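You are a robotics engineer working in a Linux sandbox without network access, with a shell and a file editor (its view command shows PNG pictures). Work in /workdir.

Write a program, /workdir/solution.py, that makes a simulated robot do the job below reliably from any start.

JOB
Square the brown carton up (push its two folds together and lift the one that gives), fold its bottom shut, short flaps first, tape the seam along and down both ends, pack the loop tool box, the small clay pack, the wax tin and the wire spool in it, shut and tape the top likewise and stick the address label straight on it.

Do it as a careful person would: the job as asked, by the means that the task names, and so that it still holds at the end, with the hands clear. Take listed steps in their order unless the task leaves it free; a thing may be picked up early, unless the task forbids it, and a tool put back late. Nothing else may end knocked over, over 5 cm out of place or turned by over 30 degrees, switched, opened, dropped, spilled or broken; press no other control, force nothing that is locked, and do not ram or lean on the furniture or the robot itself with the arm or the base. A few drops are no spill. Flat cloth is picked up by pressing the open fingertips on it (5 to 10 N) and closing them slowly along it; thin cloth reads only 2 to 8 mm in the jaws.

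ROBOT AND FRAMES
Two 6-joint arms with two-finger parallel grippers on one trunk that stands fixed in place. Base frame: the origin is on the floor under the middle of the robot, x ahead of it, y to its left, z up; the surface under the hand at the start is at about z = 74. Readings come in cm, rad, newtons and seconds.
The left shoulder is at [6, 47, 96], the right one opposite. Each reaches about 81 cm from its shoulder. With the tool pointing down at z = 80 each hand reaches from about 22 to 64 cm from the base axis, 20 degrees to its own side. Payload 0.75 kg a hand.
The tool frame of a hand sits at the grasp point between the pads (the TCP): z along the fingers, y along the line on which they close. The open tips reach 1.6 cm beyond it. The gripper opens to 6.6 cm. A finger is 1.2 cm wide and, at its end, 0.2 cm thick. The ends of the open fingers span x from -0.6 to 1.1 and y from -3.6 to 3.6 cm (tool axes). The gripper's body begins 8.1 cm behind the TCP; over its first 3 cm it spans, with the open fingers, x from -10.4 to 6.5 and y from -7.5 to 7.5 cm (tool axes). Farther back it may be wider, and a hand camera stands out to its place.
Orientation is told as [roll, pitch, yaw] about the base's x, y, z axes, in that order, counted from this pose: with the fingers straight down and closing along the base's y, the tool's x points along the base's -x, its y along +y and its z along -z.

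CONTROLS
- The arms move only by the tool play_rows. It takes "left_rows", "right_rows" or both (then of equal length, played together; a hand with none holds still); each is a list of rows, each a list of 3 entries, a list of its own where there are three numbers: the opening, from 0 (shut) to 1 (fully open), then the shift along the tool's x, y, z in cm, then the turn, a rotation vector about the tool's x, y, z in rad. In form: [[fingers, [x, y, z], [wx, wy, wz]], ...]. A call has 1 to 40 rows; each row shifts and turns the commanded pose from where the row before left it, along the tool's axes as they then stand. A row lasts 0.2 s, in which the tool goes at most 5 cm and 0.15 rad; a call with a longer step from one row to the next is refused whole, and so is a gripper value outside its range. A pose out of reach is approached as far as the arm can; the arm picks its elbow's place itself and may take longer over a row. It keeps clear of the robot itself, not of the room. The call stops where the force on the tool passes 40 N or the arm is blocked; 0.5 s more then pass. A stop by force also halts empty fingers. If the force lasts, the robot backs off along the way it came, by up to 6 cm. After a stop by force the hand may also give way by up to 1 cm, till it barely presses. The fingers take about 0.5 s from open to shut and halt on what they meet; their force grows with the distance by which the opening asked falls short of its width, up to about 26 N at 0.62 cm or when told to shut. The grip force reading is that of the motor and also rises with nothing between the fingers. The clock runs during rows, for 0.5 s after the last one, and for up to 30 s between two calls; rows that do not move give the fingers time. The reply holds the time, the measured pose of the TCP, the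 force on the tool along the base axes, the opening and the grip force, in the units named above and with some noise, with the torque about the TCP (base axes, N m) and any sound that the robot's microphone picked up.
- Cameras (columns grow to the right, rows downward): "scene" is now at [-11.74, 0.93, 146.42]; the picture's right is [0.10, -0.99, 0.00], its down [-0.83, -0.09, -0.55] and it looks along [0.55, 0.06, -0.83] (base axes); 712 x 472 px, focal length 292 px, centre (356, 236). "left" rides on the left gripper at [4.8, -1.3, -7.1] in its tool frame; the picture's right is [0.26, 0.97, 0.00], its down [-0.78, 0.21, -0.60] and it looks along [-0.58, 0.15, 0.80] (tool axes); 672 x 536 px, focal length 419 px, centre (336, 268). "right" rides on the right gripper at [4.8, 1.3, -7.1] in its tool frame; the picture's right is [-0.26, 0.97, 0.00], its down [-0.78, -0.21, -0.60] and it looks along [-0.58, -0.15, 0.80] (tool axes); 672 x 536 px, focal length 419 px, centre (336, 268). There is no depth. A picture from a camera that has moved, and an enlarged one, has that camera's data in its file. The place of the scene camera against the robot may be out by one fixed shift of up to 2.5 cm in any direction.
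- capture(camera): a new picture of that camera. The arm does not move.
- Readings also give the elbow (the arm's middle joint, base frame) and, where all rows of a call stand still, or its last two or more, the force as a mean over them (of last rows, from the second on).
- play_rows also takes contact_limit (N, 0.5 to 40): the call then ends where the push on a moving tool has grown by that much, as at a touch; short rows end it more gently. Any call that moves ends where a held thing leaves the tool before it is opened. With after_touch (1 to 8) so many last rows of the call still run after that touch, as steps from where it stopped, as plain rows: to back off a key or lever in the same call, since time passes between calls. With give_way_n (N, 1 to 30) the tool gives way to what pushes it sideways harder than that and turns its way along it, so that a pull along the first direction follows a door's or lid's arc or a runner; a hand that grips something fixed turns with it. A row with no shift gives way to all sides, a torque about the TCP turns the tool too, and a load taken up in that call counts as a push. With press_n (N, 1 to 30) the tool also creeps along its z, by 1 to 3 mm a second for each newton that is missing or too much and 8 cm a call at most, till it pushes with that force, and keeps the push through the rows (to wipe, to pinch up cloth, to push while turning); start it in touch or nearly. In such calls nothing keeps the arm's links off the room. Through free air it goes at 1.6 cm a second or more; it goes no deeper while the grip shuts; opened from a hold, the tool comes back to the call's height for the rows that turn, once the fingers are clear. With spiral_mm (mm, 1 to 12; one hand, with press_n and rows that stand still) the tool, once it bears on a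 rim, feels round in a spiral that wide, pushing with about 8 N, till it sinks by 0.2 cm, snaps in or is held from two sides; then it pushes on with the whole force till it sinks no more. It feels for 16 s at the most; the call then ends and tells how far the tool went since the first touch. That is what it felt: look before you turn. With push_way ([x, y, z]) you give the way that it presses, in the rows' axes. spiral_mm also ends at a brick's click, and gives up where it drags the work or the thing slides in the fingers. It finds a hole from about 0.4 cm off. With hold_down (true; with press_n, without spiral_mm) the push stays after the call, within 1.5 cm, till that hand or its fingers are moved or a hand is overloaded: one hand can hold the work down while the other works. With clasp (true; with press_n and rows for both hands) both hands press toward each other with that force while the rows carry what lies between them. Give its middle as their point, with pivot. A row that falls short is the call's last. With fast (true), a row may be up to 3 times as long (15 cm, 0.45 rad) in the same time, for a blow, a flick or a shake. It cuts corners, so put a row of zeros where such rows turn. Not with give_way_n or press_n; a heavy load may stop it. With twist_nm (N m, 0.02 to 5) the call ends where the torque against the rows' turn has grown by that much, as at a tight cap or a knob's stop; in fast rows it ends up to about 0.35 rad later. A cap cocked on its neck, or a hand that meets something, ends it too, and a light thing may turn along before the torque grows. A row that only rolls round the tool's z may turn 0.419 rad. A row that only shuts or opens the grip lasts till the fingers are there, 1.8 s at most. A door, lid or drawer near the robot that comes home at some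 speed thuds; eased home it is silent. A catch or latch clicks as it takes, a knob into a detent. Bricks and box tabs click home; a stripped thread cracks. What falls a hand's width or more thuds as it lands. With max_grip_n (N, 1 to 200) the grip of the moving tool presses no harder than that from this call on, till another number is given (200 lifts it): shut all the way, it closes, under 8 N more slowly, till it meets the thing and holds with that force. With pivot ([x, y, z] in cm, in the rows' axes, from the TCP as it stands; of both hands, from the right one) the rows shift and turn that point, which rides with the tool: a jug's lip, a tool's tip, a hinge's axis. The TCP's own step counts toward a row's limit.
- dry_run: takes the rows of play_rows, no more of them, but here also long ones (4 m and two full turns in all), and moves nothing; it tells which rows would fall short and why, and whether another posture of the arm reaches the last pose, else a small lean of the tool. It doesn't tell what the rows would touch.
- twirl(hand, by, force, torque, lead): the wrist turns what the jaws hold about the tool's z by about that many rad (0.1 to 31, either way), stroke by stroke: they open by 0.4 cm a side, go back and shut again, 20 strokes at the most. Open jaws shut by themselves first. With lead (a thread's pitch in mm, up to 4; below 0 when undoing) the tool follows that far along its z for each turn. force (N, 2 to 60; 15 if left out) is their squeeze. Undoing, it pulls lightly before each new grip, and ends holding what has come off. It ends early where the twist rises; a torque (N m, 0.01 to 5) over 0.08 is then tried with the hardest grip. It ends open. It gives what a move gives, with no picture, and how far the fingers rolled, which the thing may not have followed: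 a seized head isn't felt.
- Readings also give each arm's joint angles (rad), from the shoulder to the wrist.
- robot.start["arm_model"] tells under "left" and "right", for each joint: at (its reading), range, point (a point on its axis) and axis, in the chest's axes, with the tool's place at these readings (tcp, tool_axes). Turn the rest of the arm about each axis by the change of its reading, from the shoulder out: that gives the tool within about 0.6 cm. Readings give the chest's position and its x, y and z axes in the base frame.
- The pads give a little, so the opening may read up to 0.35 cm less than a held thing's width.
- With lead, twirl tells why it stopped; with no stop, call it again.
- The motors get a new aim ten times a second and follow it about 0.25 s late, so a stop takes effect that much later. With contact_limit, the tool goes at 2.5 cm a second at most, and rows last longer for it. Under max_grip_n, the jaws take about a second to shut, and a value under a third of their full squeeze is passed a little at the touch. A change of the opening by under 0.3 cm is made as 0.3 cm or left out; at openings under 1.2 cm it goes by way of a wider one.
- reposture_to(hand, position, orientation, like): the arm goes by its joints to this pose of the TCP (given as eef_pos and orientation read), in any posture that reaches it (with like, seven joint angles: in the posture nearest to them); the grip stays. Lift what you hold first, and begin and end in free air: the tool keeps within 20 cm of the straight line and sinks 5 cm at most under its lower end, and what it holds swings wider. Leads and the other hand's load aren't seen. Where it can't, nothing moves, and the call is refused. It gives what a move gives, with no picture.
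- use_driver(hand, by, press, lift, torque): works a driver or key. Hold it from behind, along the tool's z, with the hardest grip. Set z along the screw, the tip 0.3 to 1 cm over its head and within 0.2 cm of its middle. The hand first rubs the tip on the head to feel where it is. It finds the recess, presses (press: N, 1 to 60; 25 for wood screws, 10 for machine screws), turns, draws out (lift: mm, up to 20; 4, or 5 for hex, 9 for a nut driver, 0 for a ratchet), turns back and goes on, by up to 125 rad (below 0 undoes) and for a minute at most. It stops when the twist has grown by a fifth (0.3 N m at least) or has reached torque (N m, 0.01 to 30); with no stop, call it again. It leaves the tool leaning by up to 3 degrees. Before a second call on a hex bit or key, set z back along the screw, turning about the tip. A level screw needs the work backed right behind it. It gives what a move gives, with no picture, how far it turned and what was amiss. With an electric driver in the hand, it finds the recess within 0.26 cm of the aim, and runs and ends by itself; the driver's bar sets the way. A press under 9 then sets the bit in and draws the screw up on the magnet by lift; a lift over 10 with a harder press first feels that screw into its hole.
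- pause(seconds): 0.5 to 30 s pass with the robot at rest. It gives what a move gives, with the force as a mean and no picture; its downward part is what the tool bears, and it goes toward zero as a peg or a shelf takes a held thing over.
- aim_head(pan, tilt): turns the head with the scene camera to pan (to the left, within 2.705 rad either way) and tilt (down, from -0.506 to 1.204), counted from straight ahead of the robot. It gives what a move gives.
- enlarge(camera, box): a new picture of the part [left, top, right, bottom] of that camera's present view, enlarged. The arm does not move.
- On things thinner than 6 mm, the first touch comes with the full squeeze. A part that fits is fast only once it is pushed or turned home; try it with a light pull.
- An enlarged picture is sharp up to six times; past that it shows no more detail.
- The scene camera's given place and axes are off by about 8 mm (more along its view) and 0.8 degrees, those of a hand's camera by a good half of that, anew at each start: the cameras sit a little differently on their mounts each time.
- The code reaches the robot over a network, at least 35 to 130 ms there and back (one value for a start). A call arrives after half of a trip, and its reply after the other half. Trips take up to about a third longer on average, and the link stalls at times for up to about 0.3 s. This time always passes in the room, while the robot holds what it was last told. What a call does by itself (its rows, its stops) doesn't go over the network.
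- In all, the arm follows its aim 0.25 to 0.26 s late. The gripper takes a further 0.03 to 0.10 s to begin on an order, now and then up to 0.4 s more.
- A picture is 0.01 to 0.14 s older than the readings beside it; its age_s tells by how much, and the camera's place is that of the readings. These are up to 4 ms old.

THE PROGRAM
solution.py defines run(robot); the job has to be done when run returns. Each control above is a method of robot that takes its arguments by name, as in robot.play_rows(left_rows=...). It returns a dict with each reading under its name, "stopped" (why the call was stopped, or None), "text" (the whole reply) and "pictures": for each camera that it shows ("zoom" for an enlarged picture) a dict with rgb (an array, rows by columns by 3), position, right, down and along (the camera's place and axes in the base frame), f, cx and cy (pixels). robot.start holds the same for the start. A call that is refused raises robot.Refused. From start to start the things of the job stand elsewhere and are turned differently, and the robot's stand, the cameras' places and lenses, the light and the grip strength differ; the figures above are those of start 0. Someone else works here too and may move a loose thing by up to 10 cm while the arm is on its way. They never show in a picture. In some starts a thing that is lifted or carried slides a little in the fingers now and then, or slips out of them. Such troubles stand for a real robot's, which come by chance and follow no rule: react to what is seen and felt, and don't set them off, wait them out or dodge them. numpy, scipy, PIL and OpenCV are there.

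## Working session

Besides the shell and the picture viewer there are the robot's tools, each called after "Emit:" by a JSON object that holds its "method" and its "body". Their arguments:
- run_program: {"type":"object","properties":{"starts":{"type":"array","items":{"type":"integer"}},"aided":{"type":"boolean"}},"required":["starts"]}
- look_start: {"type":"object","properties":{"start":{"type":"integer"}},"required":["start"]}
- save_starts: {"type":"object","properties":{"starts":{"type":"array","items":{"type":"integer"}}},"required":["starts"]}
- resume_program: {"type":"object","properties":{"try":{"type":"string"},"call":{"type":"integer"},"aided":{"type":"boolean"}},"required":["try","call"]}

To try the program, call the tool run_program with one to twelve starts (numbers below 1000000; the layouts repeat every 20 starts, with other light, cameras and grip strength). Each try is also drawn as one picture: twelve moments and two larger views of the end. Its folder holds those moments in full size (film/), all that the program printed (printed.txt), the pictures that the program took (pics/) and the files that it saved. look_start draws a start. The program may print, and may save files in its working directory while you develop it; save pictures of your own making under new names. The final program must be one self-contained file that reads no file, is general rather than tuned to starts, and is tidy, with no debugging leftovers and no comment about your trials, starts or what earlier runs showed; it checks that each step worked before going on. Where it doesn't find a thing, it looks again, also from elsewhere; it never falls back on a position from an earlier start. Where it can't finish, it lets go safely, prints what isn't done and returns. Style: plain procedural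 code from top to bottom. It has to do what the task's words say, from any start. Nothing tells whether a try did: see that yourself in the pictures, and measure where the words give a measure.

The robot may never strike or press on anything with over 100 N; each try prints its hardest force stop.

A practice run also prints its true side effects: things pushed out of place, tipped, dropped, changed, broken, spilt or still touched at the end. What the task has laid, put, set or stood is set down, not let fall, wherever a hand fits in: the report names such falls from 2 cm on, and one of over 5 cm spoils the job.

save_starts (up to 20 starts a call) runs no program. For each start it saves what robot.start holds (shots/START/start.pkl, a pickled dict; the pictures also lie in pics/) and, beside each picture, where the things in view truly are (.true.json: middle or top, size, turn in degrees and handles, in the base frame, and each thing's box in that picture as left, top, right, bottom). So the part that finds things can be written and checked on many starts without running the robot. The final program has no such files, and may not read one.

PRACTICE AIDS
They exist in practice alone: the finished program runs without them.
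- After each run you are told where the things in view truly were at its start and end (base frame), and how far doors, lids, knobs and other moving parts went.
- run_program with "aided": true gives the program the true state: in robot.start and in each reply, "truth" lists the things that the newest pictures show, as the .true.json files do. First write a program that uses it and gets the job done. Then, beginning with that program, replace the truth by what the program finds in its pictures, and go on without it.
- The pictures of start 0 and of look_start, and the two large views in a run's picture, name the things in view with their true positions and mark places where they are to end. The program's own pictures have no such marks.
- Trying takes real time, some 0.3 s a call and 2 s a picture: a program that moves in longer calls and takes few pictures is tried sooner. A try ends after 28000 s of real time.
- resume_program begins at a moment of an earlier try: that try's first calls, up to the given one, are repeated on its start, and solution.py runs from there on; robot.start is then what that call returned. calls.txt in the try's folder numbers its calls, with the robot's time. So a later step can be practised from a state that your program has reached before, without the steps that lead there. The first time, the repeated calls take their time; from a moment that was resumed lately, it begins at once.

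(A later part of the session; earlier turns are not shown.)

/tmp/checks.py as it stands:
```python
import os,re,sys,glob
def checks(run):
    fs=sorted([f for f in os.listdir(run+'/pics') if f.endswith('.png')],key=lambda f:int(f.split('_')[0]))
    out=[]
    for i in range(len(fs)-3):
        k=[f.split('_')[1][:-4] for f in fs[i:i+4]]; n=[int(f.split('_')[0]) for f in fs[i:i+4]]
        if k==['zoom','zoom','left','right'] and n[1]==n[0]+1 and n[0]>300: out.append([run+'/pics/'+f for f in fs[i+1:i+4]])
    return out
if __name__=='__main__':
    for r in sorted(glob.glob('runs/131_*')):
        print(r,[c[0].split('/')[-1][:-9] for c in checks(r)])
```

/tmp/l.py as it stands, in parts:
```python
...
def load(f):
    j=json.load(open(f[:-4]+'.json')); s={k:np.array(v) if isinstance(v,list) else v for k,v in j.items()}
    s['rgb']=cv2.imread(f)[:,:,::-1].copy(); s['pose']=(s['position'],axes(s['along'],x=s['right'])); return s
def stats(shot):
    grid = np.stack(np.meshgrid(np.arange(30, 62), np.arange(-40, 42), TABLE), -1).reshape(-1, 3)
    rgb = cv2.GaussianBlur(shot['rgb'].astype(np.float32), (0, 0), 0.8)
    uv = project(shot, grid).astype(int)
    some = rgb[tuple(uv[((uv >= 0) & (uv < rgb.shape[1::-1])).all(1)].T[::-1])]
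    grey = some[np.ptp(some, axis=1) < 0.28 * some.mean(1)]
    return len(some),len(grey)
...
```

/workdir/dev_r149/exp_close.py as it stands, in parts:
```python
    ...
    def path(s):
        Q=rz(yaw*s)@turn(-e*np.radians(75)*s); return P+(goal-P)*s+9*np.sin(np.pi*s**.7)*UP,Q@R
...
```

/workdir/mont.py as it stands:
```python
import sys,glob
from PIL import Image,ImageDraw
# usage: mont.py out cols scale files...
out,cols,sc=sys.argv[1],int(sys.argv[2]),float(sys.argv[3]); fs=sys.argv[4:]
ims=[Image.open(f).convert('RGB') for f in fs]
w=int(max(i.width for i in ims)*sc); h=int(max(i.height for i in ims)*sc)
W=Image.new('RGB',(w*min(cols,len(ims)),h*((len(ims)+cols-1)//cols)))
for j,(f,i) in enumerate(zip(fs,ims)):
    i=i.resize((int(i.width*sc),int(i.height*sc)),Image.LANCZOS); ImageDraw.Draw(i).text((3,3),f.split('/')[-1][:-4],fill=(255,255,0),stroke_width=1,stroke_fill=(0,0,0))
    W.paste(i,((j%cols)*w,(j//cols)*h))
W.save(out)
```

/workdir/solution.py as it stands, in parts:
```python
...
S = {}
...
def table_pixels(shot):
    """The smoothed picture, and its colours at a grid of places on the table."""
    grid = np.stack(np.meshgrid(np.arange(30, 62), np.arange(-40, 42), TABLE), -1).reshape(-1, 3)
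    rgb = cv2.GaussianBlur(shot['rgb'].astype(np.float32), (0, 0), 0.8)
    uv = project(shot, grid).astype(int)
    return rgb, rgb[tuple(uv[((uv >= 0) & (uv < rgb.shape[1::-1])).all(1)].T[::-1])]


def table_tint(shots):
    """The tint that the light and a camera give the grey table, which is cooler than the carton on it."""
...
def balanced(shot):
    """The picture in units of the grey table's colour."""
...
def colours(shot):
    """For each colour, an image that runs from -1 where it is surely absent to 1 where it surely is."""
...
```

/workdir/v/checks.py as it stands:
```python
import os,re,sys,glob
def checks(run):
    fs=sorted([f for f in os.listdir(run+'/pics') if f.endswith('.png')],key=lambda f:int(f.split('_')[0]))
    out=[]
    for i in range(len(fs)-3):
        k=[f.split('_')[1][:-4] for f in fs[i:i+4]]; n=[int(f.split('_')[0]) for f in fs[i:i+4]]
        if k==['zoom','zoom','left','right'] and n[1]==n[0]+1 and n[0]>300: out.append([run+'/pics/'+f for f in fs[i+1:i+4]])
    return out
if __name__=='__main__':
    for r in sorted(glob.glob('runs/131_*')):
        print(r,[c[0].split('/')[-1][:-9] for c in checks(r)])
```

```bash
cd /workdir && python3 v/ver.py "149_*" ver; ls runs/149_start282/pics | grep png | sort -n | tail -70 | tr '\n' ' '; grep -n "has been moved" solution.py; wc -l runs/149_start282/calls.txt
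```

```text
11
105_zoom.png 110_left.png 118_left.png 133_zoom.png 136_zoom.png 149_zoom.png 161_zoom.png 170_zoom.png 193_zoom.png 205_zoom.png 208_zoom.png 224_zoom.png 227_zoom.png 260_zoom.png 274_zoom.png 277_zoom.png 300_zoom.png 319_zoom.png 322_zoom.png 325_right.png 329_zoom.png 335_zoom.png 338_right.png 349_right.png 361_right.png 386_right.png 405_right.png 412_zoom.png 413_zoom.png 416_left.png 420_right.png 425_zoom.png 428_right.png 432_zoom.png 435_zoom.png 449_zoom.png 452_zoom.png 470_zoom.png 473_zoom.png 476_zoom.png 500_zoom.png 503_zoom.png 504_zoom.png 508_left.png 514_left.png 531_left.png 534_zoom.png 535_zoom.png 539_left.png 545_left.png 563_zoom.png 564_zoom.png 568_left.png 574_left.png 591_zoom.png 592_zoom.png 596_left.png 602_left.png 620_zoom.png 621_zoom.png 625_left.png 629_left.png 646_zoom.png 647_zoom.png 652_left.png 659_left.png 676_zoom.png 677_zoom.png 681_left.png 686_left.png 650:        raise Mishap('the flat carton has been moved')
1298:    """Brings the right hand over the gun, following it if it has been moved."""
1714:    """Brings the left hand over an item, following it if it has been moved; gives its place and the style of the grasp."""
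1741:        raise Mishap(f'the {name} has been moved')
643 runs/149_start282/calls.txt
```

View /workdir/v/ver0.png

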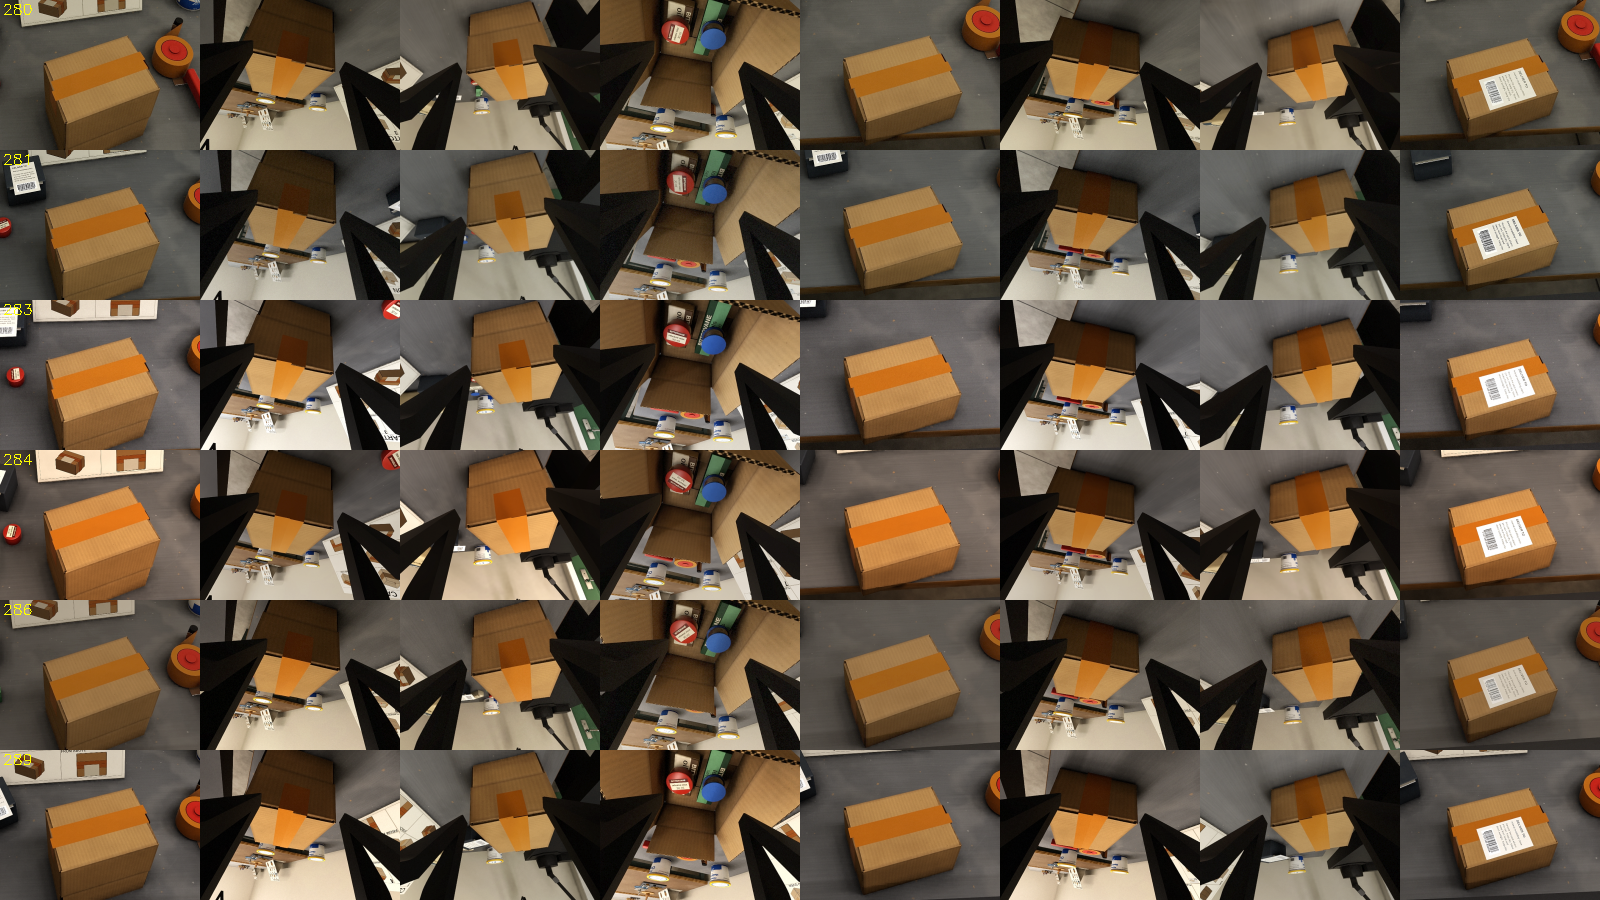

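View /workdir/v/ver1.png

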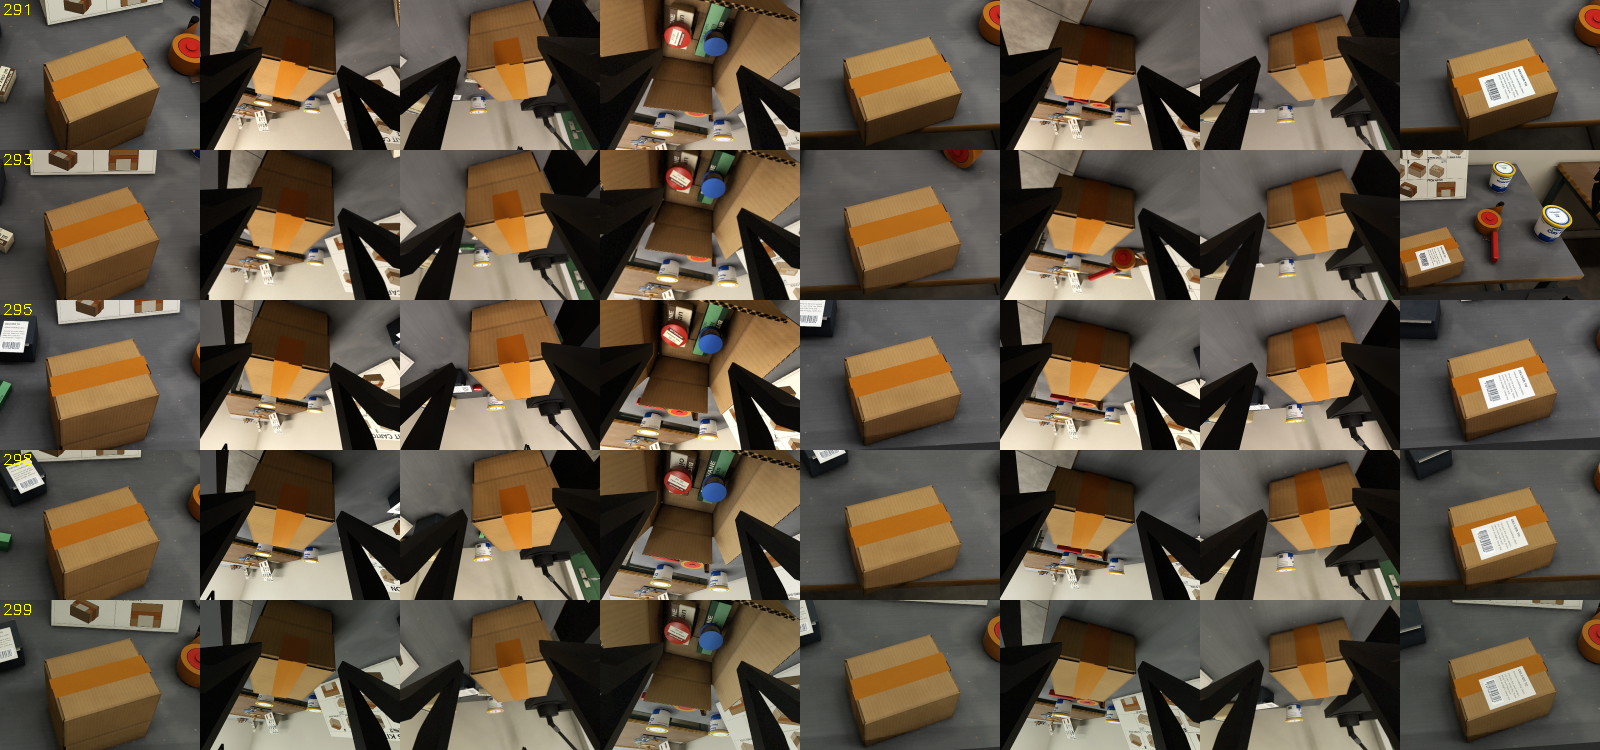

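```bash
cd /workdir && sed -n 1640,1860p solution.py
```

```text
def get_bearings(robot):
    note_flat(calibrate(robot))
    S['overview'] = take(robot, 'scene')
    S['edge'] = table_edge(S['overview'])
    S['station'] = vec(np.clip(S['edge'] + 6.5, 33.5, 37), -10.4, 13.5)
    return True


def survey(robot):
    look_for_gun(robot)
    S['gun home'] = S['gun']
    find_tub(close_up(robot, vec(46, -68, TABLE + 6), 20), 'right tub', (46, -69), 14)
    look_for_label(robot)
    shot = close_up(robot, vec(45, 25, TABLE), 29)
    find_tub(shot, 'left tub', (46, 45), 14)
    for name in ITEMS:
        if not find_item(shot, name, (43, 21), 23):
            look_for_item(robot, name)
    plan_room()
    return True


# ---------------------------------------------------------------- picking the items
# The style of a grasp is the tool's lean along the item, its tilt across it and how far from the middle it grips.

USUAL = (16, 0, 0)


def in_hand(place, lean, tilt, slide):
    """The tool's pose on an item that lies at a place."""
    R = rz(place[2]) @ rx(tilt) @ leaning(vec(1, 0, 0), lean, vec(1, 0, 0))
    return at(placed(vec(slide - lean / 50, 0, 0.9 + abs(tilt) / 30), place), R)


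def item_place(name):
    return vec(*S['things'][name][:3])


def item_opening(name, play=2.2):
    return min(1, (ITEMS[name][0][1] + play) / 6.6)


def over_item(p, R):
    """The pose from which the hand's camera sees the item that the given pose would grip."""
    return p + 11.5 * UP + 6 * unit(R[:, 0] * vec(1, 1, 0)), R


def grasp_merit(name, place, style):
    """Above zero where the left hand can reach an item at a place and fits in there."""
    p, R = in_hand(place, *style)
    reach = ease('left', [(p, R), (p + 9 * UP, R), over_item(p, R)])
    if reach < 0:
        return reach - 5
    points = hull(p, R, item_opening(name))
    room = min(clearance(points, others(name)), points[:len(BODY_POINTS), 2].min() - TABLE)
    return min(room, 12 * reach, 1.8) + 0.1 * reach


def best_grasp(name, place, styles):
    """The merit, the place with the yaw that the hand takes, and the style of the best grasp."""
    turned = [place + vec(0, 0, angle) for angle in range(0, 360, 20 if ITEMS[name][0][2] else 180)]
    choices = [(grasp_merit(name, place, style), place, style) for place in turned for style in styles]
    return max(choices, key=lambda choice: choice[0] - np.abs(np.subtract(choice[2], USUAL)) @ vec(0.004, 0.025, 0.06))


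def all_styles(name):
    spare = (ITEMS[name][0][0] - ITEMS[name][0][1]) / 2.1
    return [(lean, tilt, slide) for lean in (-25, -12, 0, 16, 30, 42, 52) for tilt in (-14, 0, 14)
            for slide in {-spare, -spare / 2, 0, spare / 2, spare}]


def sight_item(robot, name, styles):
    """Brings the left hand over an item, following it if it has been moved; gives its place and the style of the grasp."""
    for _ in range(4):
        merit, known, style = best_grasp(name, item_place(name), styles)
        if merit < 0:
            break
        p, R = over_item(*in_hand(known, *style))
        S['left']['grip'] = item_opening(name)
        swing(robot, 'left', p + 7 * UP, R)
        move(robot, 'left', p)
        if not find_item(take(robot, 'left'), name, known, 12):
            look_for_item(robot, name)
        elif np.linalg.norm((item_place(name) - known)[:2]) < 1.5:
            place = item_place(name)
            place[2] = known[2] + (0 if ITEMS[name][0][2] else (place[2] - known[2] + 90) % 180 - 90)
            return place, style
    raise Mishap(f'the {name} lies where it cannot be gripped')


def pick(robot, name, styles):
    place, style = S['grasp'] = sight_item(robot, name, styles)
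    p, R = in_hand(place, *style)
    move(robot, 'left', p + 10 * UP, R)
    move(robot, 'left', p + 4.5 * UP)
    settle(robot, 'left')
    shot = take(robot, 'left')
    there = covered(shot, item_colour(shot, name), [solid(S['things'][name], ITEMS[name][2])])[1]
    if there < 0.05:
        raise Mishap(f'the {name} has been moved')
    move(robot, 'left', p, step=0.7)
    settle(robot, 'left', within=0.25, times=1)
    hold('left', name, 2)
    grip(robot, 'left', 0, 7, max_grip_n=12)
    if width('left') > ITEMS[name][0][1] + 0.7:
        hold('left', None)
        raise Mishap(f'the {name} is not held squarely')
    shift(robot, 'left', 5 * UP, step=1)


def release(robot, name):
    hold('left', None)
    grip(robot, 'left', item_opening(name, 1.3), 4, max_grip_n=200)


def set_down(robot, name, place, style, lift):
    """Carries the held item to a place, at least so high, and lets it go there."""
    p, R = in_hand(place, *style)
    shift(robot, 'left', max(0, p[2] + lift - S['left']['aim'][0][2]) * UP)
    swing(robot, 'left', p + lift * UP, R)
    move(robot, 'left', p + 1.5 * UP)
    settle(robot, 'left')
    move(robot, 'left', p - 0.15 * UP, step=0.4)
    S['things'][name] = (*place, *ITEMS[name][0])
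    release(robot, name)
    shift(robot, 'left', 18 * UP)


# ---------------------------------------------------------------- making room

def packing_station():
    return S['station'] + vec(0, 3, -6.5)


def packing_merit(name, place):
    """The merit of the usual grasp when the carton stands ready to be packed."""
    present, S['things']['carton'] = S['things']['carton'], (*packing_station(), 23, 23, 0, 17.5)
    merit = best_grasp(name, place, [USUAL])[0]
    S['things']['carton'] = present
    return merit


def out_of_the_way(thing):
    """How far a thing keeps from the room that the work on the carton needs."""
    return np.maximum(beside(S['room'], thing), S['room'][:, 2] - TABLE - thing[6]).min()


def free_place(name, start, style):
    """A place near by, out of the way of the work, where a held item can be set down and taken again."""
    size, choices = ITEMS[name][0], []
    footprint = solid((0, 0, 0, *size)) - TABLE * UP if size[2] else lattice(*np.outer((*size[:2], 0), (-0.5, 0.5)), spacing=1.5)
    tub = S['things'].get('left tub', (46, 37))
    for place in lattice((S['edge'] + 4, 58), (12, tub[1] + 2), (0, 0), spacing=2):
        for place in place + np.outer(range(0, 180, 180 if size[2] else 20), UP):
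            points = placed(footprint, place)
            room = min(clearance(points, others(name)), points[:, 0].min() - S['edge'] + 1, out_of_the_way((*place, *size)) + 0.8)
            if room > 1.8 and (place[0] < tub[0] or place[1] < tub[1] - 9):
                choices.append((min(room, 4) - 0.04 * np.linalg.norm((place - start)[:2]), place))
    for _, place in sorted(choices, key=first, reverse=True):
        merit, place, _ = best_grasp(name, place, [style])
        if min(merit, packing_merit(name, place)) > 0.9:
            return place
    return start


def drag_item(robot, name):
    """Draws an item a little way toward the left hand's easy reach, clear of the other things."""
    def merit(way):
        room = min(clearance(solid((*place + share * way, *ITEMS[name][0])), others(name)) for share in (0.5, 1))
        return min(room, 3) - 0.3 * np.linalg.norm((place + way)[:2] - (40, 24))

    place = item_place(name)
    drag(robot, 'left', name, max((8 * rz(angle)[:, 0] for angle in range(0, 360, 15)), key=merit))


def shift_item(robot, name):
    if best_grasp(name, item_place(name), all_styles(name))[0] < 0:
        return drag_item(robot, name)
    pick(robot, name, all_styles(name))
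    start, style = S['grasp']
    goal = free_place(name, start, style)
    room = min(clearance(np.vstack([solid((*place, *ITEMS[name][0])), hull(*in_hand(place, *style), 1)]) + 5 * UP, others(name))
               for place in np.linspace(start, goal, 12))
    set_down(robot, name, goal, style, 5 if room > 0.8 else 13)


def make_room(robot):
    """Sets aside an item that is in the way, or that the hand could not take later; done when there is none."""
    park(robot, *HANDS)
    shot = close_up(robot, vec(45, 28, TABLE), 32)
    for name in ITEMS:
        if not find_item(shot, name, item_place(name), 12):
            look_for_item(robot, name)
    misplaced = [name for name in ITEMS if out_of_the_way(S['things'][name]) < 0.5 or packing_merit(name, item_place(name)) < 0.4]
    if misplaced:
        shift_item(robot, max(misplaced, key=lambda name: best_grasp(name, item_place(name), all_styles(name))[0]))
    return not misplaced


# ---------------------------------------------------------------- squaring the carton

def at_left_fold(flat, gap, height, lean, push=0):
    e = rz(flat[2])[:, 0]
    return *at(placed(vec(-18.5 - gap, 0, height), flat), leaning(-e, lean, e)), 0.75, push * e


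def at_right_fold(flat, angle, gap, below, push=0):
    e, (c, s) = rz(flat[2])[:, 0], cos_sin(angle)
    return *at(placed(vec(4.1 + 15 * c + gap, 0, 15 * s - below), flat), leaning(e, 4, e)), 0.75, -push * e


def squaring_room(flat):
    """Points that the carton and the hands come to as it is squared."""
    sheet = lattice((-18.7, 18.7), (-12.6, 12.6), (0, 0))
    wall = lattice((0, 10.6), (-12.6, 12.6), (0, 0)) @ [(-1, 0, 0.95), (0, 1, 0), UP] - vec(18.7, 0, 0)
    hands = [at_left_fold(flat, 1.3, 0, 20), at_left_fold(flat, 0.5, 0.2, 38), at_right_fold(flat, 0, 1.3, 0)]
    return np.vstack([placed(np.vstack([sheet, wall]), flat)] + [hull(*pose[:3]) for pose in hands])
```

```bash
cd /workdir && P=runs/149_start282/pics; python3 mont.py v/a.png 3 0.7 $P/534_zoom.png $P/535_zoom.png $P/539_left.png $P/545_left.png $P/681_left.png $P/686_left.png
```

```text
(no output)
```

View /workdir/v/a.png

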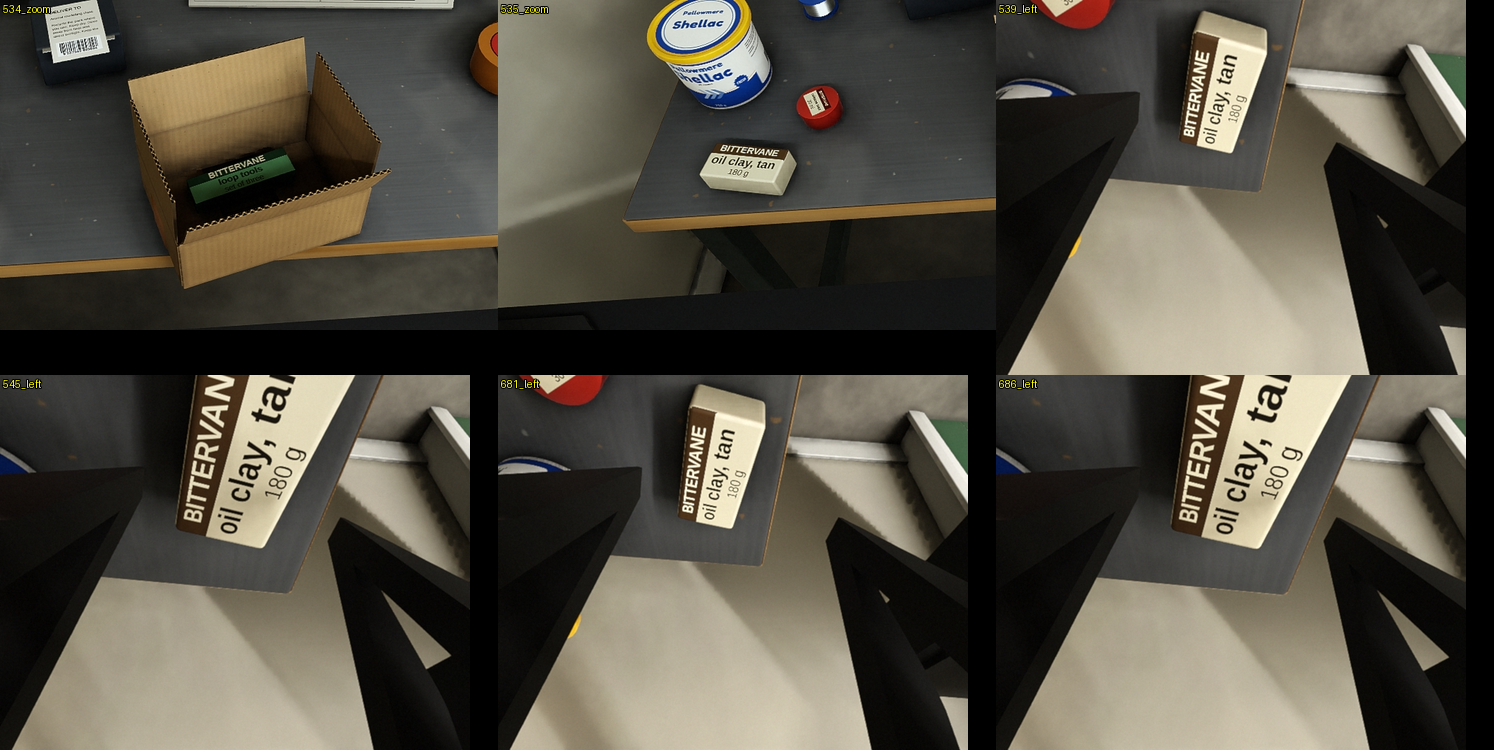

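```bash
cd /workdir && grep -n "def item_colour" -A32 solution.py; grep -n "def covered" -A22 solution.py; grep -n "def find_item" -A40 solution.py; cat /tmp/l.py; grep -n "^ITEMS" -A8 solution.py
```

```text
732:def item_colour(shot, name):
733-    return in_sight(shot, ITEMS[name][1], ('left tub', 'label', 'roll', 'handle'))
734-
735-
736-def find_item(shot, name, centre, radius):
737-    def parts(place):
738-        return [solid((*place, *size), foot)]
739-
740-    (size, _, foot), image = ITEMS[name], item_colour(shot, name)
741-    match, place = spot(shot, image, size, TABLE + 0.7 * size[3] + 0.3 * foot, centre, radius)
742-    place = fit_solids(shot, image, parts, place, not size[2])
743-    found = match > 0.42 and covered(shot, image, parts(place))[1] > 0.2 and place[0] > S['edge'] - 0.5
744-    if found:
745-        S['things'][name] = (*place, *size)
746-    return found
747-
748-
749-def spot_label(shot, centre, radius, height, least=0.5):
750-    """The place of a label that lies level at a height over the table, or None."""
751-    white = colours(shot)['white']
752-    match, place = spot(shot, white, LABEL, TABLE + height, centre, radius)
753-    return fit_solids(shot, white, lambda x: [solid((*x, *LABEL[:3], height), height)], place) if match > least else None
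754-
755-
756-def find_label(shot, centre, radius):
757-    place = spot_label(shot, centre, radius, LABEL[3])
758-    if place is not None:
759-        S['things'].update(label=(*place, *LABEL), feeder=(*beyond(place, 2), *FEEDER))
760-    return place is not None
761-
762-
763-def find_tub(shot, name, centre, radius):
764-    match, place = spot(shot, colours(shot)['yellow'], TUB, TABLE + TUB[3], centre, radius, hollow=1)
444:def covered(shot, image, solids, covers=()):
445-    """The sum and the mean of an image over the outlines of some solids, less those of some others."""
446-    mask = paint(shot, paint(shot, np.zeros(image.shape, np.uint8), solids, 1), covers, 0)
447-    mean = cv2.mean(image, mask)[0]
448-    return mean * cv2.countNonZero(mask), mean
449-
450-
451-def table_pixels(shot):
452-    """The smoothed picture, and its colours at a grid of places on the table."""
453-    grid = np.stack(np.meshgrid(np.arange(30, 62), np.arange(-40, 42), TABLE), -1).reshape(-1, 3)
454-    rgb = cv2.GaussianBlur(shot['rgb'].astype(np.float32), (0, 0), 0.8)
455-    uv = project(shot, grid).astype(int)
456-    return rgb, rgb[tuple(uv[((uv >= 0) & (uv < rgb.shape[1::-1])).all(1)].T[::-1])]
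457-
458-
459-def table_tint(shots):
460-    """The tint that the light and a camera give the grey table, which is cooler than the carton on it."""
461-    some = np.vstack([table_pixels(shot)[1] for shot in shots])
462-    lit = some[some.mean(1) > 25]
463-    tints = lit / lit.mean(1, keepdims=True)
464-    warmth = tints[:, 0] - tints[:, 2]
465-    return np.median(tints[warmth < np.percentile(warmth, 15) + 0.2], axis=0)
466-
736:def find_item(shot, name, centre, radius):
737-    def parts(place):
738-        return [solid((*place, *size), foot)]
739-
740-    (size, _, foot), image = ITEMS[name], item_colour(shot, name)
741-    match, place = spot(shot, image, size, TABLE + 0.7 * size[3] + 0.3 * foot, centre, radius)
742-    place = fit_solids(shot, image, parts, place, not size[2])
743-    found = match > 0.42 and covered(shot, image, parts(place))[1] > 0.2 and place[0] > S['edge'] - 0.5
744-    if found:
745-        S['things'][name] = (*place, *size)
746-    return found
747-
748-
749-def spot_label(shot, centre, radius, height, least=0.5):
750-    """The place of a label that lies level at a height over the table, or None."""
751-    white = colours(shot)['white']
752-    match, place = spot(shot, white, LABEL, TABLE + height, centre, radius)
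753-    return fit_solids(shot, white, lambda x: [solid((*x, *LABEL[:3], height), height)], place) if match > least else None
754-
755-
756-def find_label(shot, centre, radius):
757-    place = spot_label(shot, centre, radius, LABEL[3])
758-    if place is not None:
759-        S['things'].update(label=(*place, *LABEL), feeder=(*beyond(place, 2), *FEEDER))
760-    return place is not None
761-
762-
763-def find_tub(shot, name, centre, radius):
764-    match, place = spot(shot, colours(shot)['yellow'], TUB, TABLE + TUB[3], centre, radius, hollow=1)
765-    if match > 0.25:
766-        S['things'][name] = (*place, *TUB)
767-
768-
769-def table_edge(shot):
770-    """The x of the table's front edge: its brown rim, or the robot's own deck where that hides it."""
771-    view, grid = plan_view(shot, colours(shot)['brown'], TABLE, (28, 15), 30)
772-    brown = np.nanpercentile(view[44:76], 35, axis=1)
773-    return grid[44 + brown.argmax(), 0, 0] + 1 if brown.max() > 0 else 22
774-
775-
776-# ---------------------------------------------------------------- seeing the tape gun
import sys,json,glob,os,cv2,numpy as np
sys.path.insert(0,'/workdir/dev')
import vision
from vision import *
def load(f):
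    j=json.load(open(f[:-4]+'.json')); s={k:np.array(v) if isinstance(v,list) else v for k,v in j.items()}
    s['rgb']=cv2.imread(f)[:,:,::-1].copy(); s['pose']=(s['position'],axes(s['along'],x=s['right'])); return s
def stats(shot):
    grid = np.stack(np.meshgrid(np.arange(30, 62), np.arange(-40, 42), TABLE), -1).reshape(-1, 3)
    rgb = cv2.GaussianBlur(shot['rgb'].astype(np.float32), (0, 0), 0.8)
    uv = project(shot, grid).astype(int)
    some = rgb[tuple(uv[((uv >= 0) & (uv < rgb.shape[1::-1])).all(1)].T[::-1])]
    grey = some[np.ptp(some, axis=1) < 0.28 * some.mean(1)]
    return len(some),len(grey)
if __name__=='__main__':
  for n in ('951','975','993'):
    s=load(f'/workdir/runs/139_start236/pics/{n}_zoom.png')
    w=colours(s)['white']; b=balanced(s)
    m=b.mean(2)>np.percentile(b.mean(2),96)
    print(n,stats(s),b[m].mean(0),s['rgb'][m].mean(0),w[m].mean(), spot(s,w,LABEL,TABLE+WALL+4.4,(34,-10),7))
    cv2.imwrite(f'/tmp/w{n}.png',np.uint8(127+127*w))
665:ITEMS = {'loop tool box': ((13, 3.8, 0, 2.4), 'green', 0), 'clay pack': ((9, 4.5, 0, 3.2), 'cream', 0),
666-         'wire spool': ((4.8, 4.8, 2.4, 3.4), 'blue', 3.1), 'wax tin': ((5.1, 5.1, 2.55, 2.6), 'red', 0)}
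667-TUB, FEEDER, LABEL = (11.8, 11.8, 5.9, 11.1), (12, 12, 0, 7.5), (11.4, 7.6, 0, 7.5)
668-CORNERS = np.array([(a, b) for a in (-1, 1) for b in (-1, 1)])
669-CIRCLE = np.array(cos_sin(np.arange(0, 360, 15))).T
670-
671-
672-def placed(points, place):
673-    return points @ rz(place[2]).T + vec(*place[:2], TABLE)
```

```bash
cd /workdir && grep -n "^def \|^class " solution.py | sed -n 1,140p | awk -F'def ' '{printf "%s%s | ", $1, $2}' | cut -c1-7000
```

```text
37:class Mishap(Exception): | 43:first(row): | 47:vec(*v): | 51:unit(v): | 55:turn(v): | 59:rotvec(R): | 63:cos_sin(degrees): | 67:rx(degrees): | 72:ry(degrees): | 77:rz(degrees): | 82:axes(z, x=None, y=None): | 93:links(hand, q): | 105:fk(hand, q): | 110:ik(hand, p, R, flip=1): | 124:slack(q): | 129:ease(hand, path, flip=1): | 135:leverage(hand, q, point): | 142:weight(hand, q): | 150:note(reply): | 155:read_pose(hand): | 160:read_joints(hand): | 164:joints(hand): | 168:pose(hand): | 172:tip(hand): | 177:width(hand): | 181:begin(robot): | 192:hold(hand, name, least=0): | 197:rest(hand): | 204:command(hand, q): | 217:rebend(robot, hand, p, R, flip): | 226:swing(robot, hand, p, R): | 239:park(robot, *hands): | 246:line(a, b, step=2.0, angle=0.1, count=None): | 253:play(robot, paths, **options): | 271:send(robot, goals, **options): | 297:anchor(robot, hand): | 307:move(robot, hand, p, R=None, step=2.0): | 311:shift(robot, hand, d, step=2.0): | 315:grip(robot, hand, opening, rows=2, **options): | 320:press(robot, hand, push, rows=6): | 326:settle(robot, *hands, within=0.15, times=3): | 348:camera_pose(camera, shot, offset=None, mount=None): | 359:take(robot, camera, box=None): | 372:project(shot, points, at=None): | 378:close_up(robot, centre, radius): | 388:plan_view(shot, image, z, centre, radius): | 396:find_edges(shot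, channel, points, along, inward, reach, at=None, least=0.06): | 413:edge_points(edges, spacing=1.2): | 422:climb(score, x, steps, halvings): | 436:paint(shot, image, solids, value): | 444:covered(shot, image, solids, covers=()): | 451:table_pixels(shot): | 459:table_tint(shots): | 468:balanced(shot): | 478:ramp(image, low, high): | 482:colours(shot): | 506:flat_model(place): | 519:spot_flat(shot, guess=(42, -15, -90), radius=45, turns=90): | 540:redness(shot): | 544:find_flat(robot, guess): | 559:flat_sighting(shot, rough): | 575:viewpoints(hand, centre, count): | 592:gather_views(robot, rough): | 607:fit_errors(views, rough): | 638:calibrate(robot): | 672:placed(points, place): | 676:beyond(place, ahead, aside=0): | 680:beside(points, thing): | 687:clearance(points, names): | 691:others(*names): | 695:prism(outline, low, high): | 699:solid(thing, foot=0): | 705:spot(shot, image, size, z, centre, radius, hollow=99): | 720:fit_solids(shot, image, solids, guess, turns=True): | 724:in_sight(shot, colour, names): | 732:item_colour(shot, name): | 736:find_item(shot, name, centre, radius): | 749:spot_label(shot, centre, radius, height, least=0.5): | 756:find_label(shot, centre, radius): | 763:find_tub(shot, name, centre, radius): | 769:table_edge(shot): | 787:gun_pose(place, raised=0, rolled=0): | 793:spot_roll(shot, centre, radius): | 797:find_gun(shots, centre, radius, stances=GUN_STANCES, yaws=range(-180, 180, 12), offsets=range(-12, 13, 4)): | 822:handle_in_hand(shot): | 857:carton_panels(state, stance): | 876:carton_corners(state, stance): | 881:carton_edges(shot, panels): | 901:fit_carton(shot, guess, stance, free): | 934:shows_tape(shot, points, across): | 955:lattice(*ranges, spacing=2.5): | 962:hull(p, R, opening): | 969:at(point, R, *opening): | 974:leaning(toward,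 degrees, x): | 980:through(keys, count=5): | 985:approach(robot, hand, p, R, opening, by): | 993:withdraw(robot, hand, back, up): | 997:let_go(robot, hand): | 1003:path_merit(hand, path, *ignored): | 1011:drag(robot, hand, name, way): | 1025:pinch_flap(robot, hand): | 1035:look_for(robot, name, find, places): | 1051:box_at(place): | 1056:moved(box, aside, up=0): | 1060:find_carton(shot, shifts, free): | 1071:glance_at_carton(robot, *free): | 1077:look_at_carton(robot, *free): | 1084:check_carton(robot, *free): | 1095:on_long_flap(hand, box, along, angle, tilt=None, gap=0): | 1106:pinch_long_flaps(robot, along, *hands): | 1114:bend_long_flaps(robot, place, along, angle): | 1130:over_short_hinge(hand, box, inward, height, lean, gap): | 1138:nip_short_flap(robot, hand, box): | 1147:fold_short_flaps(robot): | 1171:press_long_flaps(robot, box): | 1190:fold_long_flaps(robot): | 1206:clasp(hand, place, rolled, slant, askew, gap, push=0, lift=0): | 1218:carry_by_ends(robot, angle): | 1240:bring_to_station(robot, *free): | 1249:find_stance(robot, *guesses): | 1263:turn_over(robot): | 1279:gun_facing(yaw, pitch, lean): | 1284:gun_rising(place, slid=0): | 1297:sight_gun(robot): | 1309:look_for_gun(robot): | 1322:lifting_gun(along, facing, lean): | 1333:laying_gun(along, facing, turned): | 1352:lay_gun(robot): | 1366:replace_gun(robot): | 1387:tidy_gun(robot): | 1397:take_gun(robot): | 1413:lift_gun(robot, box): | 1421:return_gun(robot): | 1433:roller_pose(box, along, height, lean, ahead=0, down=0, twist=0): | 1444:sense_gun(robot, limit=4): | 1455:pried(): | 1459:roller_place(box, twist): | 1466:roll_on(robot, box, keys, count=5): | 1473:steer(robot, box, keys): | 1480:roll(robot, box, start, end): | 
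```

```bash
cd /workdir && sed -n 466,504p solution.py; sed -n 720,733p solution.py; cat > /tmp/t.py <<'E'
import sys; sys.path.insert(0,'/tmp')
from l import *
P='/workdir/runs/149_start282/pics/'
out=[]
for n in ('539','545','681','686'):
    s=load(P+n+'_left.png')
    print(n,stats(s), len(table_pixels(s)[1]), table_pixels(s)[1].mean(0))
    try:
        b=balanced(s); c=colours(s)['cream']
        print(b[100,380],s['rgb'][100,380],b[200,360],s['rgb'][200,360])
        out.append(np.uint8(127+127*np.clip(c,-1,1)))
    except Exception as e: print('err',repr(e))
if out: cv2.imwrite('/workdir/v/a.png',np.hstack(out)[::2,::2])
E
python3 /tmp/t.py
```

```text
def balanced(shot):
    """The picture in units of the grey table's colour."""
    rgb, some = table_pixels(shot)
    grey = some[np.ptp(some / S[shot['camera']]['tint'], axis=1) < 0.2 * some.mean(1)]
    if len(grey) < 20:
        return rgb / 90
    level = grey.mean(1)
    return rgb / np.median(grey[np.abs(level / np.percentile(level, 72, method='nearest') - 1.05) < 0.2], axis=0)


def ramp(image, low, high):
    return np.clip(2 * (image - low) / (high - low) - 1, -1, 1).astype(np.float32)


def colours(shot):
    """For each colour, an image that runs from -1 where it is surely absent to 1 where it surely is."""
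    if 'colours' not in shot:
        rgb = balanced(shot)
        level = rgb.mean(2)
        r, g, b = np.moveaxis(rgb / (level[..., None] + 0.15), 2, 0)
        bright, warm = ramp(level, 1.35, 1.75), ramp(r - b, 0.12, 0.28)
        red, green = ramp(r - 1.7 * g, 0, 0.5), ramp(g - np.maximum(r, b), 0.1, 0.3)
        blue = np.minimum(ramp(b - np.maximum(r, g), 0.15, 0.45), ramp(rgb[..., 2], 0.4, 0.8))
        shot['colours'] = dict(
            red=np.maximum(red, np.minimum(bright, 0)), green=np.maximum(green, np.minimum(bright, 0)),
            blue=np.maximum(blue, np.minimum(bright, 0)),
            orange=np.maximum(ramp(r - b, 0.85, 1.2), -np.clip((level - 0.3) / 0.25, 0.1, 1)),
            cream=np.minimum(np.maximum(bright, np.minimum(warm, 0.5)), -np.maximum(green, ramp(r - 2.2 * g, 0, 0.5))),
            white=np.minimum(ramp(level, 0.4, 2), ramp(r - b, 0.6, 0.3)),
            pale=np.minimum(np.minimum(ramp(r - b, 0.6, 0.4), -green), ramp(shot['rgb'].mean(2), 40, 80)),
            yellow=np.minimum(ramp(g - b, 0.5, 0.8), ramp(r - g, 0.6, 0.4)),
            brown=np.maximum(ramp(r - b, 0.2, 0.5), -np.clip((level - 0.35) / 0.25, 0.1, 1)),
            shades=np.dstack([np.log(level + 0.1), 0.7 * (r - b)]))
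    return shot['colours']


# ---------------------------------------------------------------- the flat carton and the calibration
def fit_solids(shot, image, solids, guess, turns=True):
    return climb(lambda x: covered(shot, image, solids(x))[0], guess, vec(1, 1, 6 * turns), 4)[0]


def in_sight(shot, colour, names):
    """A colour, made neutral where the carton or some other things may hide it."""
    hidden = [solid(np.add(thing, (0, 0, 0, 1, 1, 0.5 * (thing[5] > 0), 0.3)), 7 * (name == 'label'))
              for name, thing in S['things'].items() if name in names]
    hidden += [solid(S['things']['carton'])] if S['stance'] == 'lying' else list(carton_corners(S['carton'], S['stance']))
    return paint(shot, colours(shot)[colour].copy(), hidden, -0.1)


def item_colour(shot, name):
    return in_sight(shot, ITEMS[name][1], ('left tub', 'label', 'roll', 'handle'))
539 (248, 202) 248 [84.97798  79.171974 70.372574]
err KeyError('camera')
545 (128, 95) 128 [86.84141  81.52495  70.265305]
err KeyError('camera')
681 (239, 186) 239 [83.78156 77.525   68.49918]
err KeyError('camera')
686 (128, 92) 128 [91.27326 85.59347 73.86951]
err KeyError('camera')
```

```bash
cd /workdir && grep -n "tint" solution.py; cat > /tmp/t.py <<'E'
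import sys; sys.path.insert(0,'/tmp')
from l import *
P='/workdir/runs/149_start282/pics/'
fs=sorted([f for f in os.listdir(P) if f.endswith('left.png')],key=lambda f:int(f.split('_')[0]))
print(fs[:6])
def L(f):
    s=load(P+f); s['camera']='left'; return s
S['left']={'tint':table_tint([L(f) for f in fs[1:4]])}
print(S['left'])
out=[]
for n in ('539','545','681','686'):
    s=L(n+'_left.png')
    rgb,some=table_pixels(s)
    grey = some[np.ptp(some / S['left']['tint'], axis=1) < 0.2 * some.mean(1)]
    print(n,len(some),len(grey),np.percentile(grey.mean(1),[10,30,50,60,72,80,90]).round())
    b=balanced(s); c=colours(s)['cream']
    print(b[100,380],s['rgb'][100,380])
    out.append(np.uint8(127+127*np.clip(c,-1,1)))
if out: cv2.imwrite('/workdir/v/a.png',np.hstack(out)[::2,::2])
E
python3 /tmp/t.py
```

```text
459:def table_tint(shots):
460:    """The tint that the light and a camera give the grey table, which is cooler than the carton on it."""
463:    tints = lit / lit.mean(1, keepdims=True)
464:    warmth = tints[:, 0] - tints[:, 2]
465:    return np.median(tints[warmth < np.percentile(warmth, 15) + 0.2], axis=0)
471:    grey = some[np.ptp(some / S[shot['camera']]['tint'], axis=1) < 0.2 * some.mean(1)]
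655:        S[camera].update(errors[camera], tint=table_tint([shot for name, shot in views if name == camera]))
936:    def tint(offsets):
941:    return (tint(np.linspace(-1.2, 1.2, 9)) - tint((-6, -5, -4, 4, 5, 6)) > 0.12).all()
['000_left.png', '014_left.png', '018_left.png', '022_left.png', '026_left.png', '030_left.png']
{'tint': array([1.0146031, 1.0076877, 0.9779849], dtype=float32)}
539 248 180 [ 26.  46.  62.  68.  79. 142. 218.]
[1.0907555  1.0434449  0.92034453] [53 50 40]
545 128 79 [ 22.  42.  57.  63. 161. 187. 210.]
[0.7255628  0.72324353 0.67395574] [133 128 104]
681 239 175 [ 24.  44.  59.  66.  77. 138. 222.]
[0.78930014 0.7917605  0.79749644] [57 56 55]
686 128 79 [ 24.  47.  61.  69. 164. 191. 220.]
[1.0461346 1.0562013 1.012129 ] [230 220 192]
```

View /workdir/v/a.png

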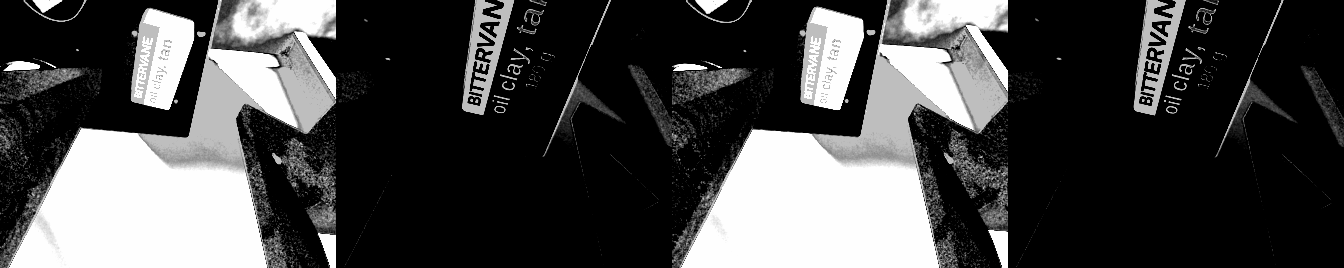

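```bash
cd /workdir && sed -n 181,191p solution.py; sed -n 372,377p solution.py; sed -n 436,443p solution.py; sed -n 695,704p solution.py; grep -n "S\['things'\]" solution.py | cut -c1-190; cat ed.py; grep -n "def table_pixels" dev/*.py; grep -n "^ITEMS" dev/*.py
```

```text
def begin(robot):
    S.clear()
    S.update(read={}, things={}, stance='lying')
    note(robot.start)
    for hand in HANDS:
        S[hand] = dict(offset=np.zeros(6), mount=np.zeros(6), grip=1.0)
        hold(hand, None)
        anchor(robot, hand)
        rest(hand)


def project(shot, points, at=None):
    place, R = shot['pose'] if at is None else at
    d = (np.asarray(points, float) - place) @ R
    return shot['f'] * d[..., :2] / np.maximum(d[..., 2:], 0.5) + vec(shot['cx'], shot['cy'])


def paint(shot, image, solids, value):
    """Fills the outlines of convex solids, each given by its corners."""
    for corners in solids:
        uv = np.clip(project(shot, corners) - 0.5, -3000, 3000)
        cv2.fillConvexPoly(image, cv2.convexHull((16 * uv).astype(np.int32)), value, shift=4)
    return image


def prism(outline, low, high):
    return np.vstack([np.c_[outline, np.full(len(outline), z)] for z in (low, high)])


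def solid(thing, foot=0):
    """The corners of a block, or of a can if it has a rounding."""
    length, wide, rounding, high = thing[3:]
    return placed(prism(CIRCLE * rounding if rounding else CORNERS * vec(length, wide) / 2, foot, high), thing)


688:    return min(np.maximum(beside(points, S['things'][name]), points[:, 2] - TABLE - S['things'][name][6]).min() for name in names)
692:    return [name for name in S['things'] if name not in names]
727:              for name, thing in S['things'].items() if name in names]
728:    hidden += [solid(S['things']['carton'])] if S['stance'] == 'lying' else list(carton_corners(S['carton'], S['stance']))
745:        S['things'][name] = (*place, *size)
759:        S['things'].update(label=(*place, *LABEL), feeder=(*beyond(place, 2), *FEEDER))
766:        S['things'][name] = (*place, *TUB)
817:        S['things'].update(roll=(*state[:3], *ROLL_SIZE[:3], 10.5 if state[4] == 90 else 5.3),
1016:    top = vec(*S['things'][name][:2], TABLE + S['things'][name][6]) - 0.6 * unit(way)
1067:        S['carton'], S['things']['carton'] = state, (*state[:3], WIDTH + 1 + 2 * flare, LENGTH + 1, 0, 17.5)
1629:    last = [(*S['things'][name][:2], 13)] if name in S['things'] else []
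1634:    last = [(*S['things']['label'][:2], 12)] if 'label' in S['things'] else []
1639:    S['flat'], S['things']['carton'] = place, (*place, LENGTH + WIDTH, WALL + 2 * FLAP, 0, 1.2)
1677:    return vec(*S['things'][name][:3])
1739:    there = covered(shot, item_colour(shot, name), [solid(S['things'][name], ITEMS[name][2])])[1]
1765:    S['things'][name] = (*place, *ITEMS[name][0])
1778:    present, S['things']['carton'] = S['things']['carton'], (*packing_station(), 23, 23, 0, 17.5)
1780:    S['things']['carton'] = present
1793:    tub = S['things'].get('left tub', (46, 37))
1835:    misplaced = [name for name in ITEMS if out_of_the_way(S['things'][name]) < 0.5 or packing_merit(name, item_place(name)) < 0.4]
2075:    del S['things'][name]
2088:    place = S['things']['label'][:3]
2110:    known = S['things']['label'][:2]
2166:        S['things']['carton'] = (*S['carton'][:3], WIDTH + 1, LENGTH + 1, 0, WALL + 0.5)
def sub(f,a,b,n=1):
    f='/workdir/dev/'+f+'.py'; s=open(f).read(); assert s.count(a)==n,(f,a,s.count(a)); open(f,'w').write(s.replace(a,b))
def redef(f,name,text):
    import re
    f='/workdir/dev/'+f+'.py'; s=open(f).read(); a=s.index('\ndef '+name+'(')+1
    m=re.compile(r'\n\n\n(?=\S)').search(s,a); b=m.start()+1 if m else len(s)
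    t=text.strip('\n')
    open(f,'w').write(s[:a]+t+'\n'+s[b:] if t else s[:a]+s[b+2:])
dev/vision.py:113:def table_pixels(shot):
dev/see2.py:98:ITEMS = {'loop tool box': ((13, 3.8, 0, 2.4), 'green'), 'clay pack': ((9, 4.5, 0, 3.2), 'cream'),
dev/vision.py:327:ITEMS = {'loop tool box': ((13, 3.8, 0, 2.4), 'green', 0), 'clay pack': ((9, 4.5, 0, 3.2), 'cream', 0),
```

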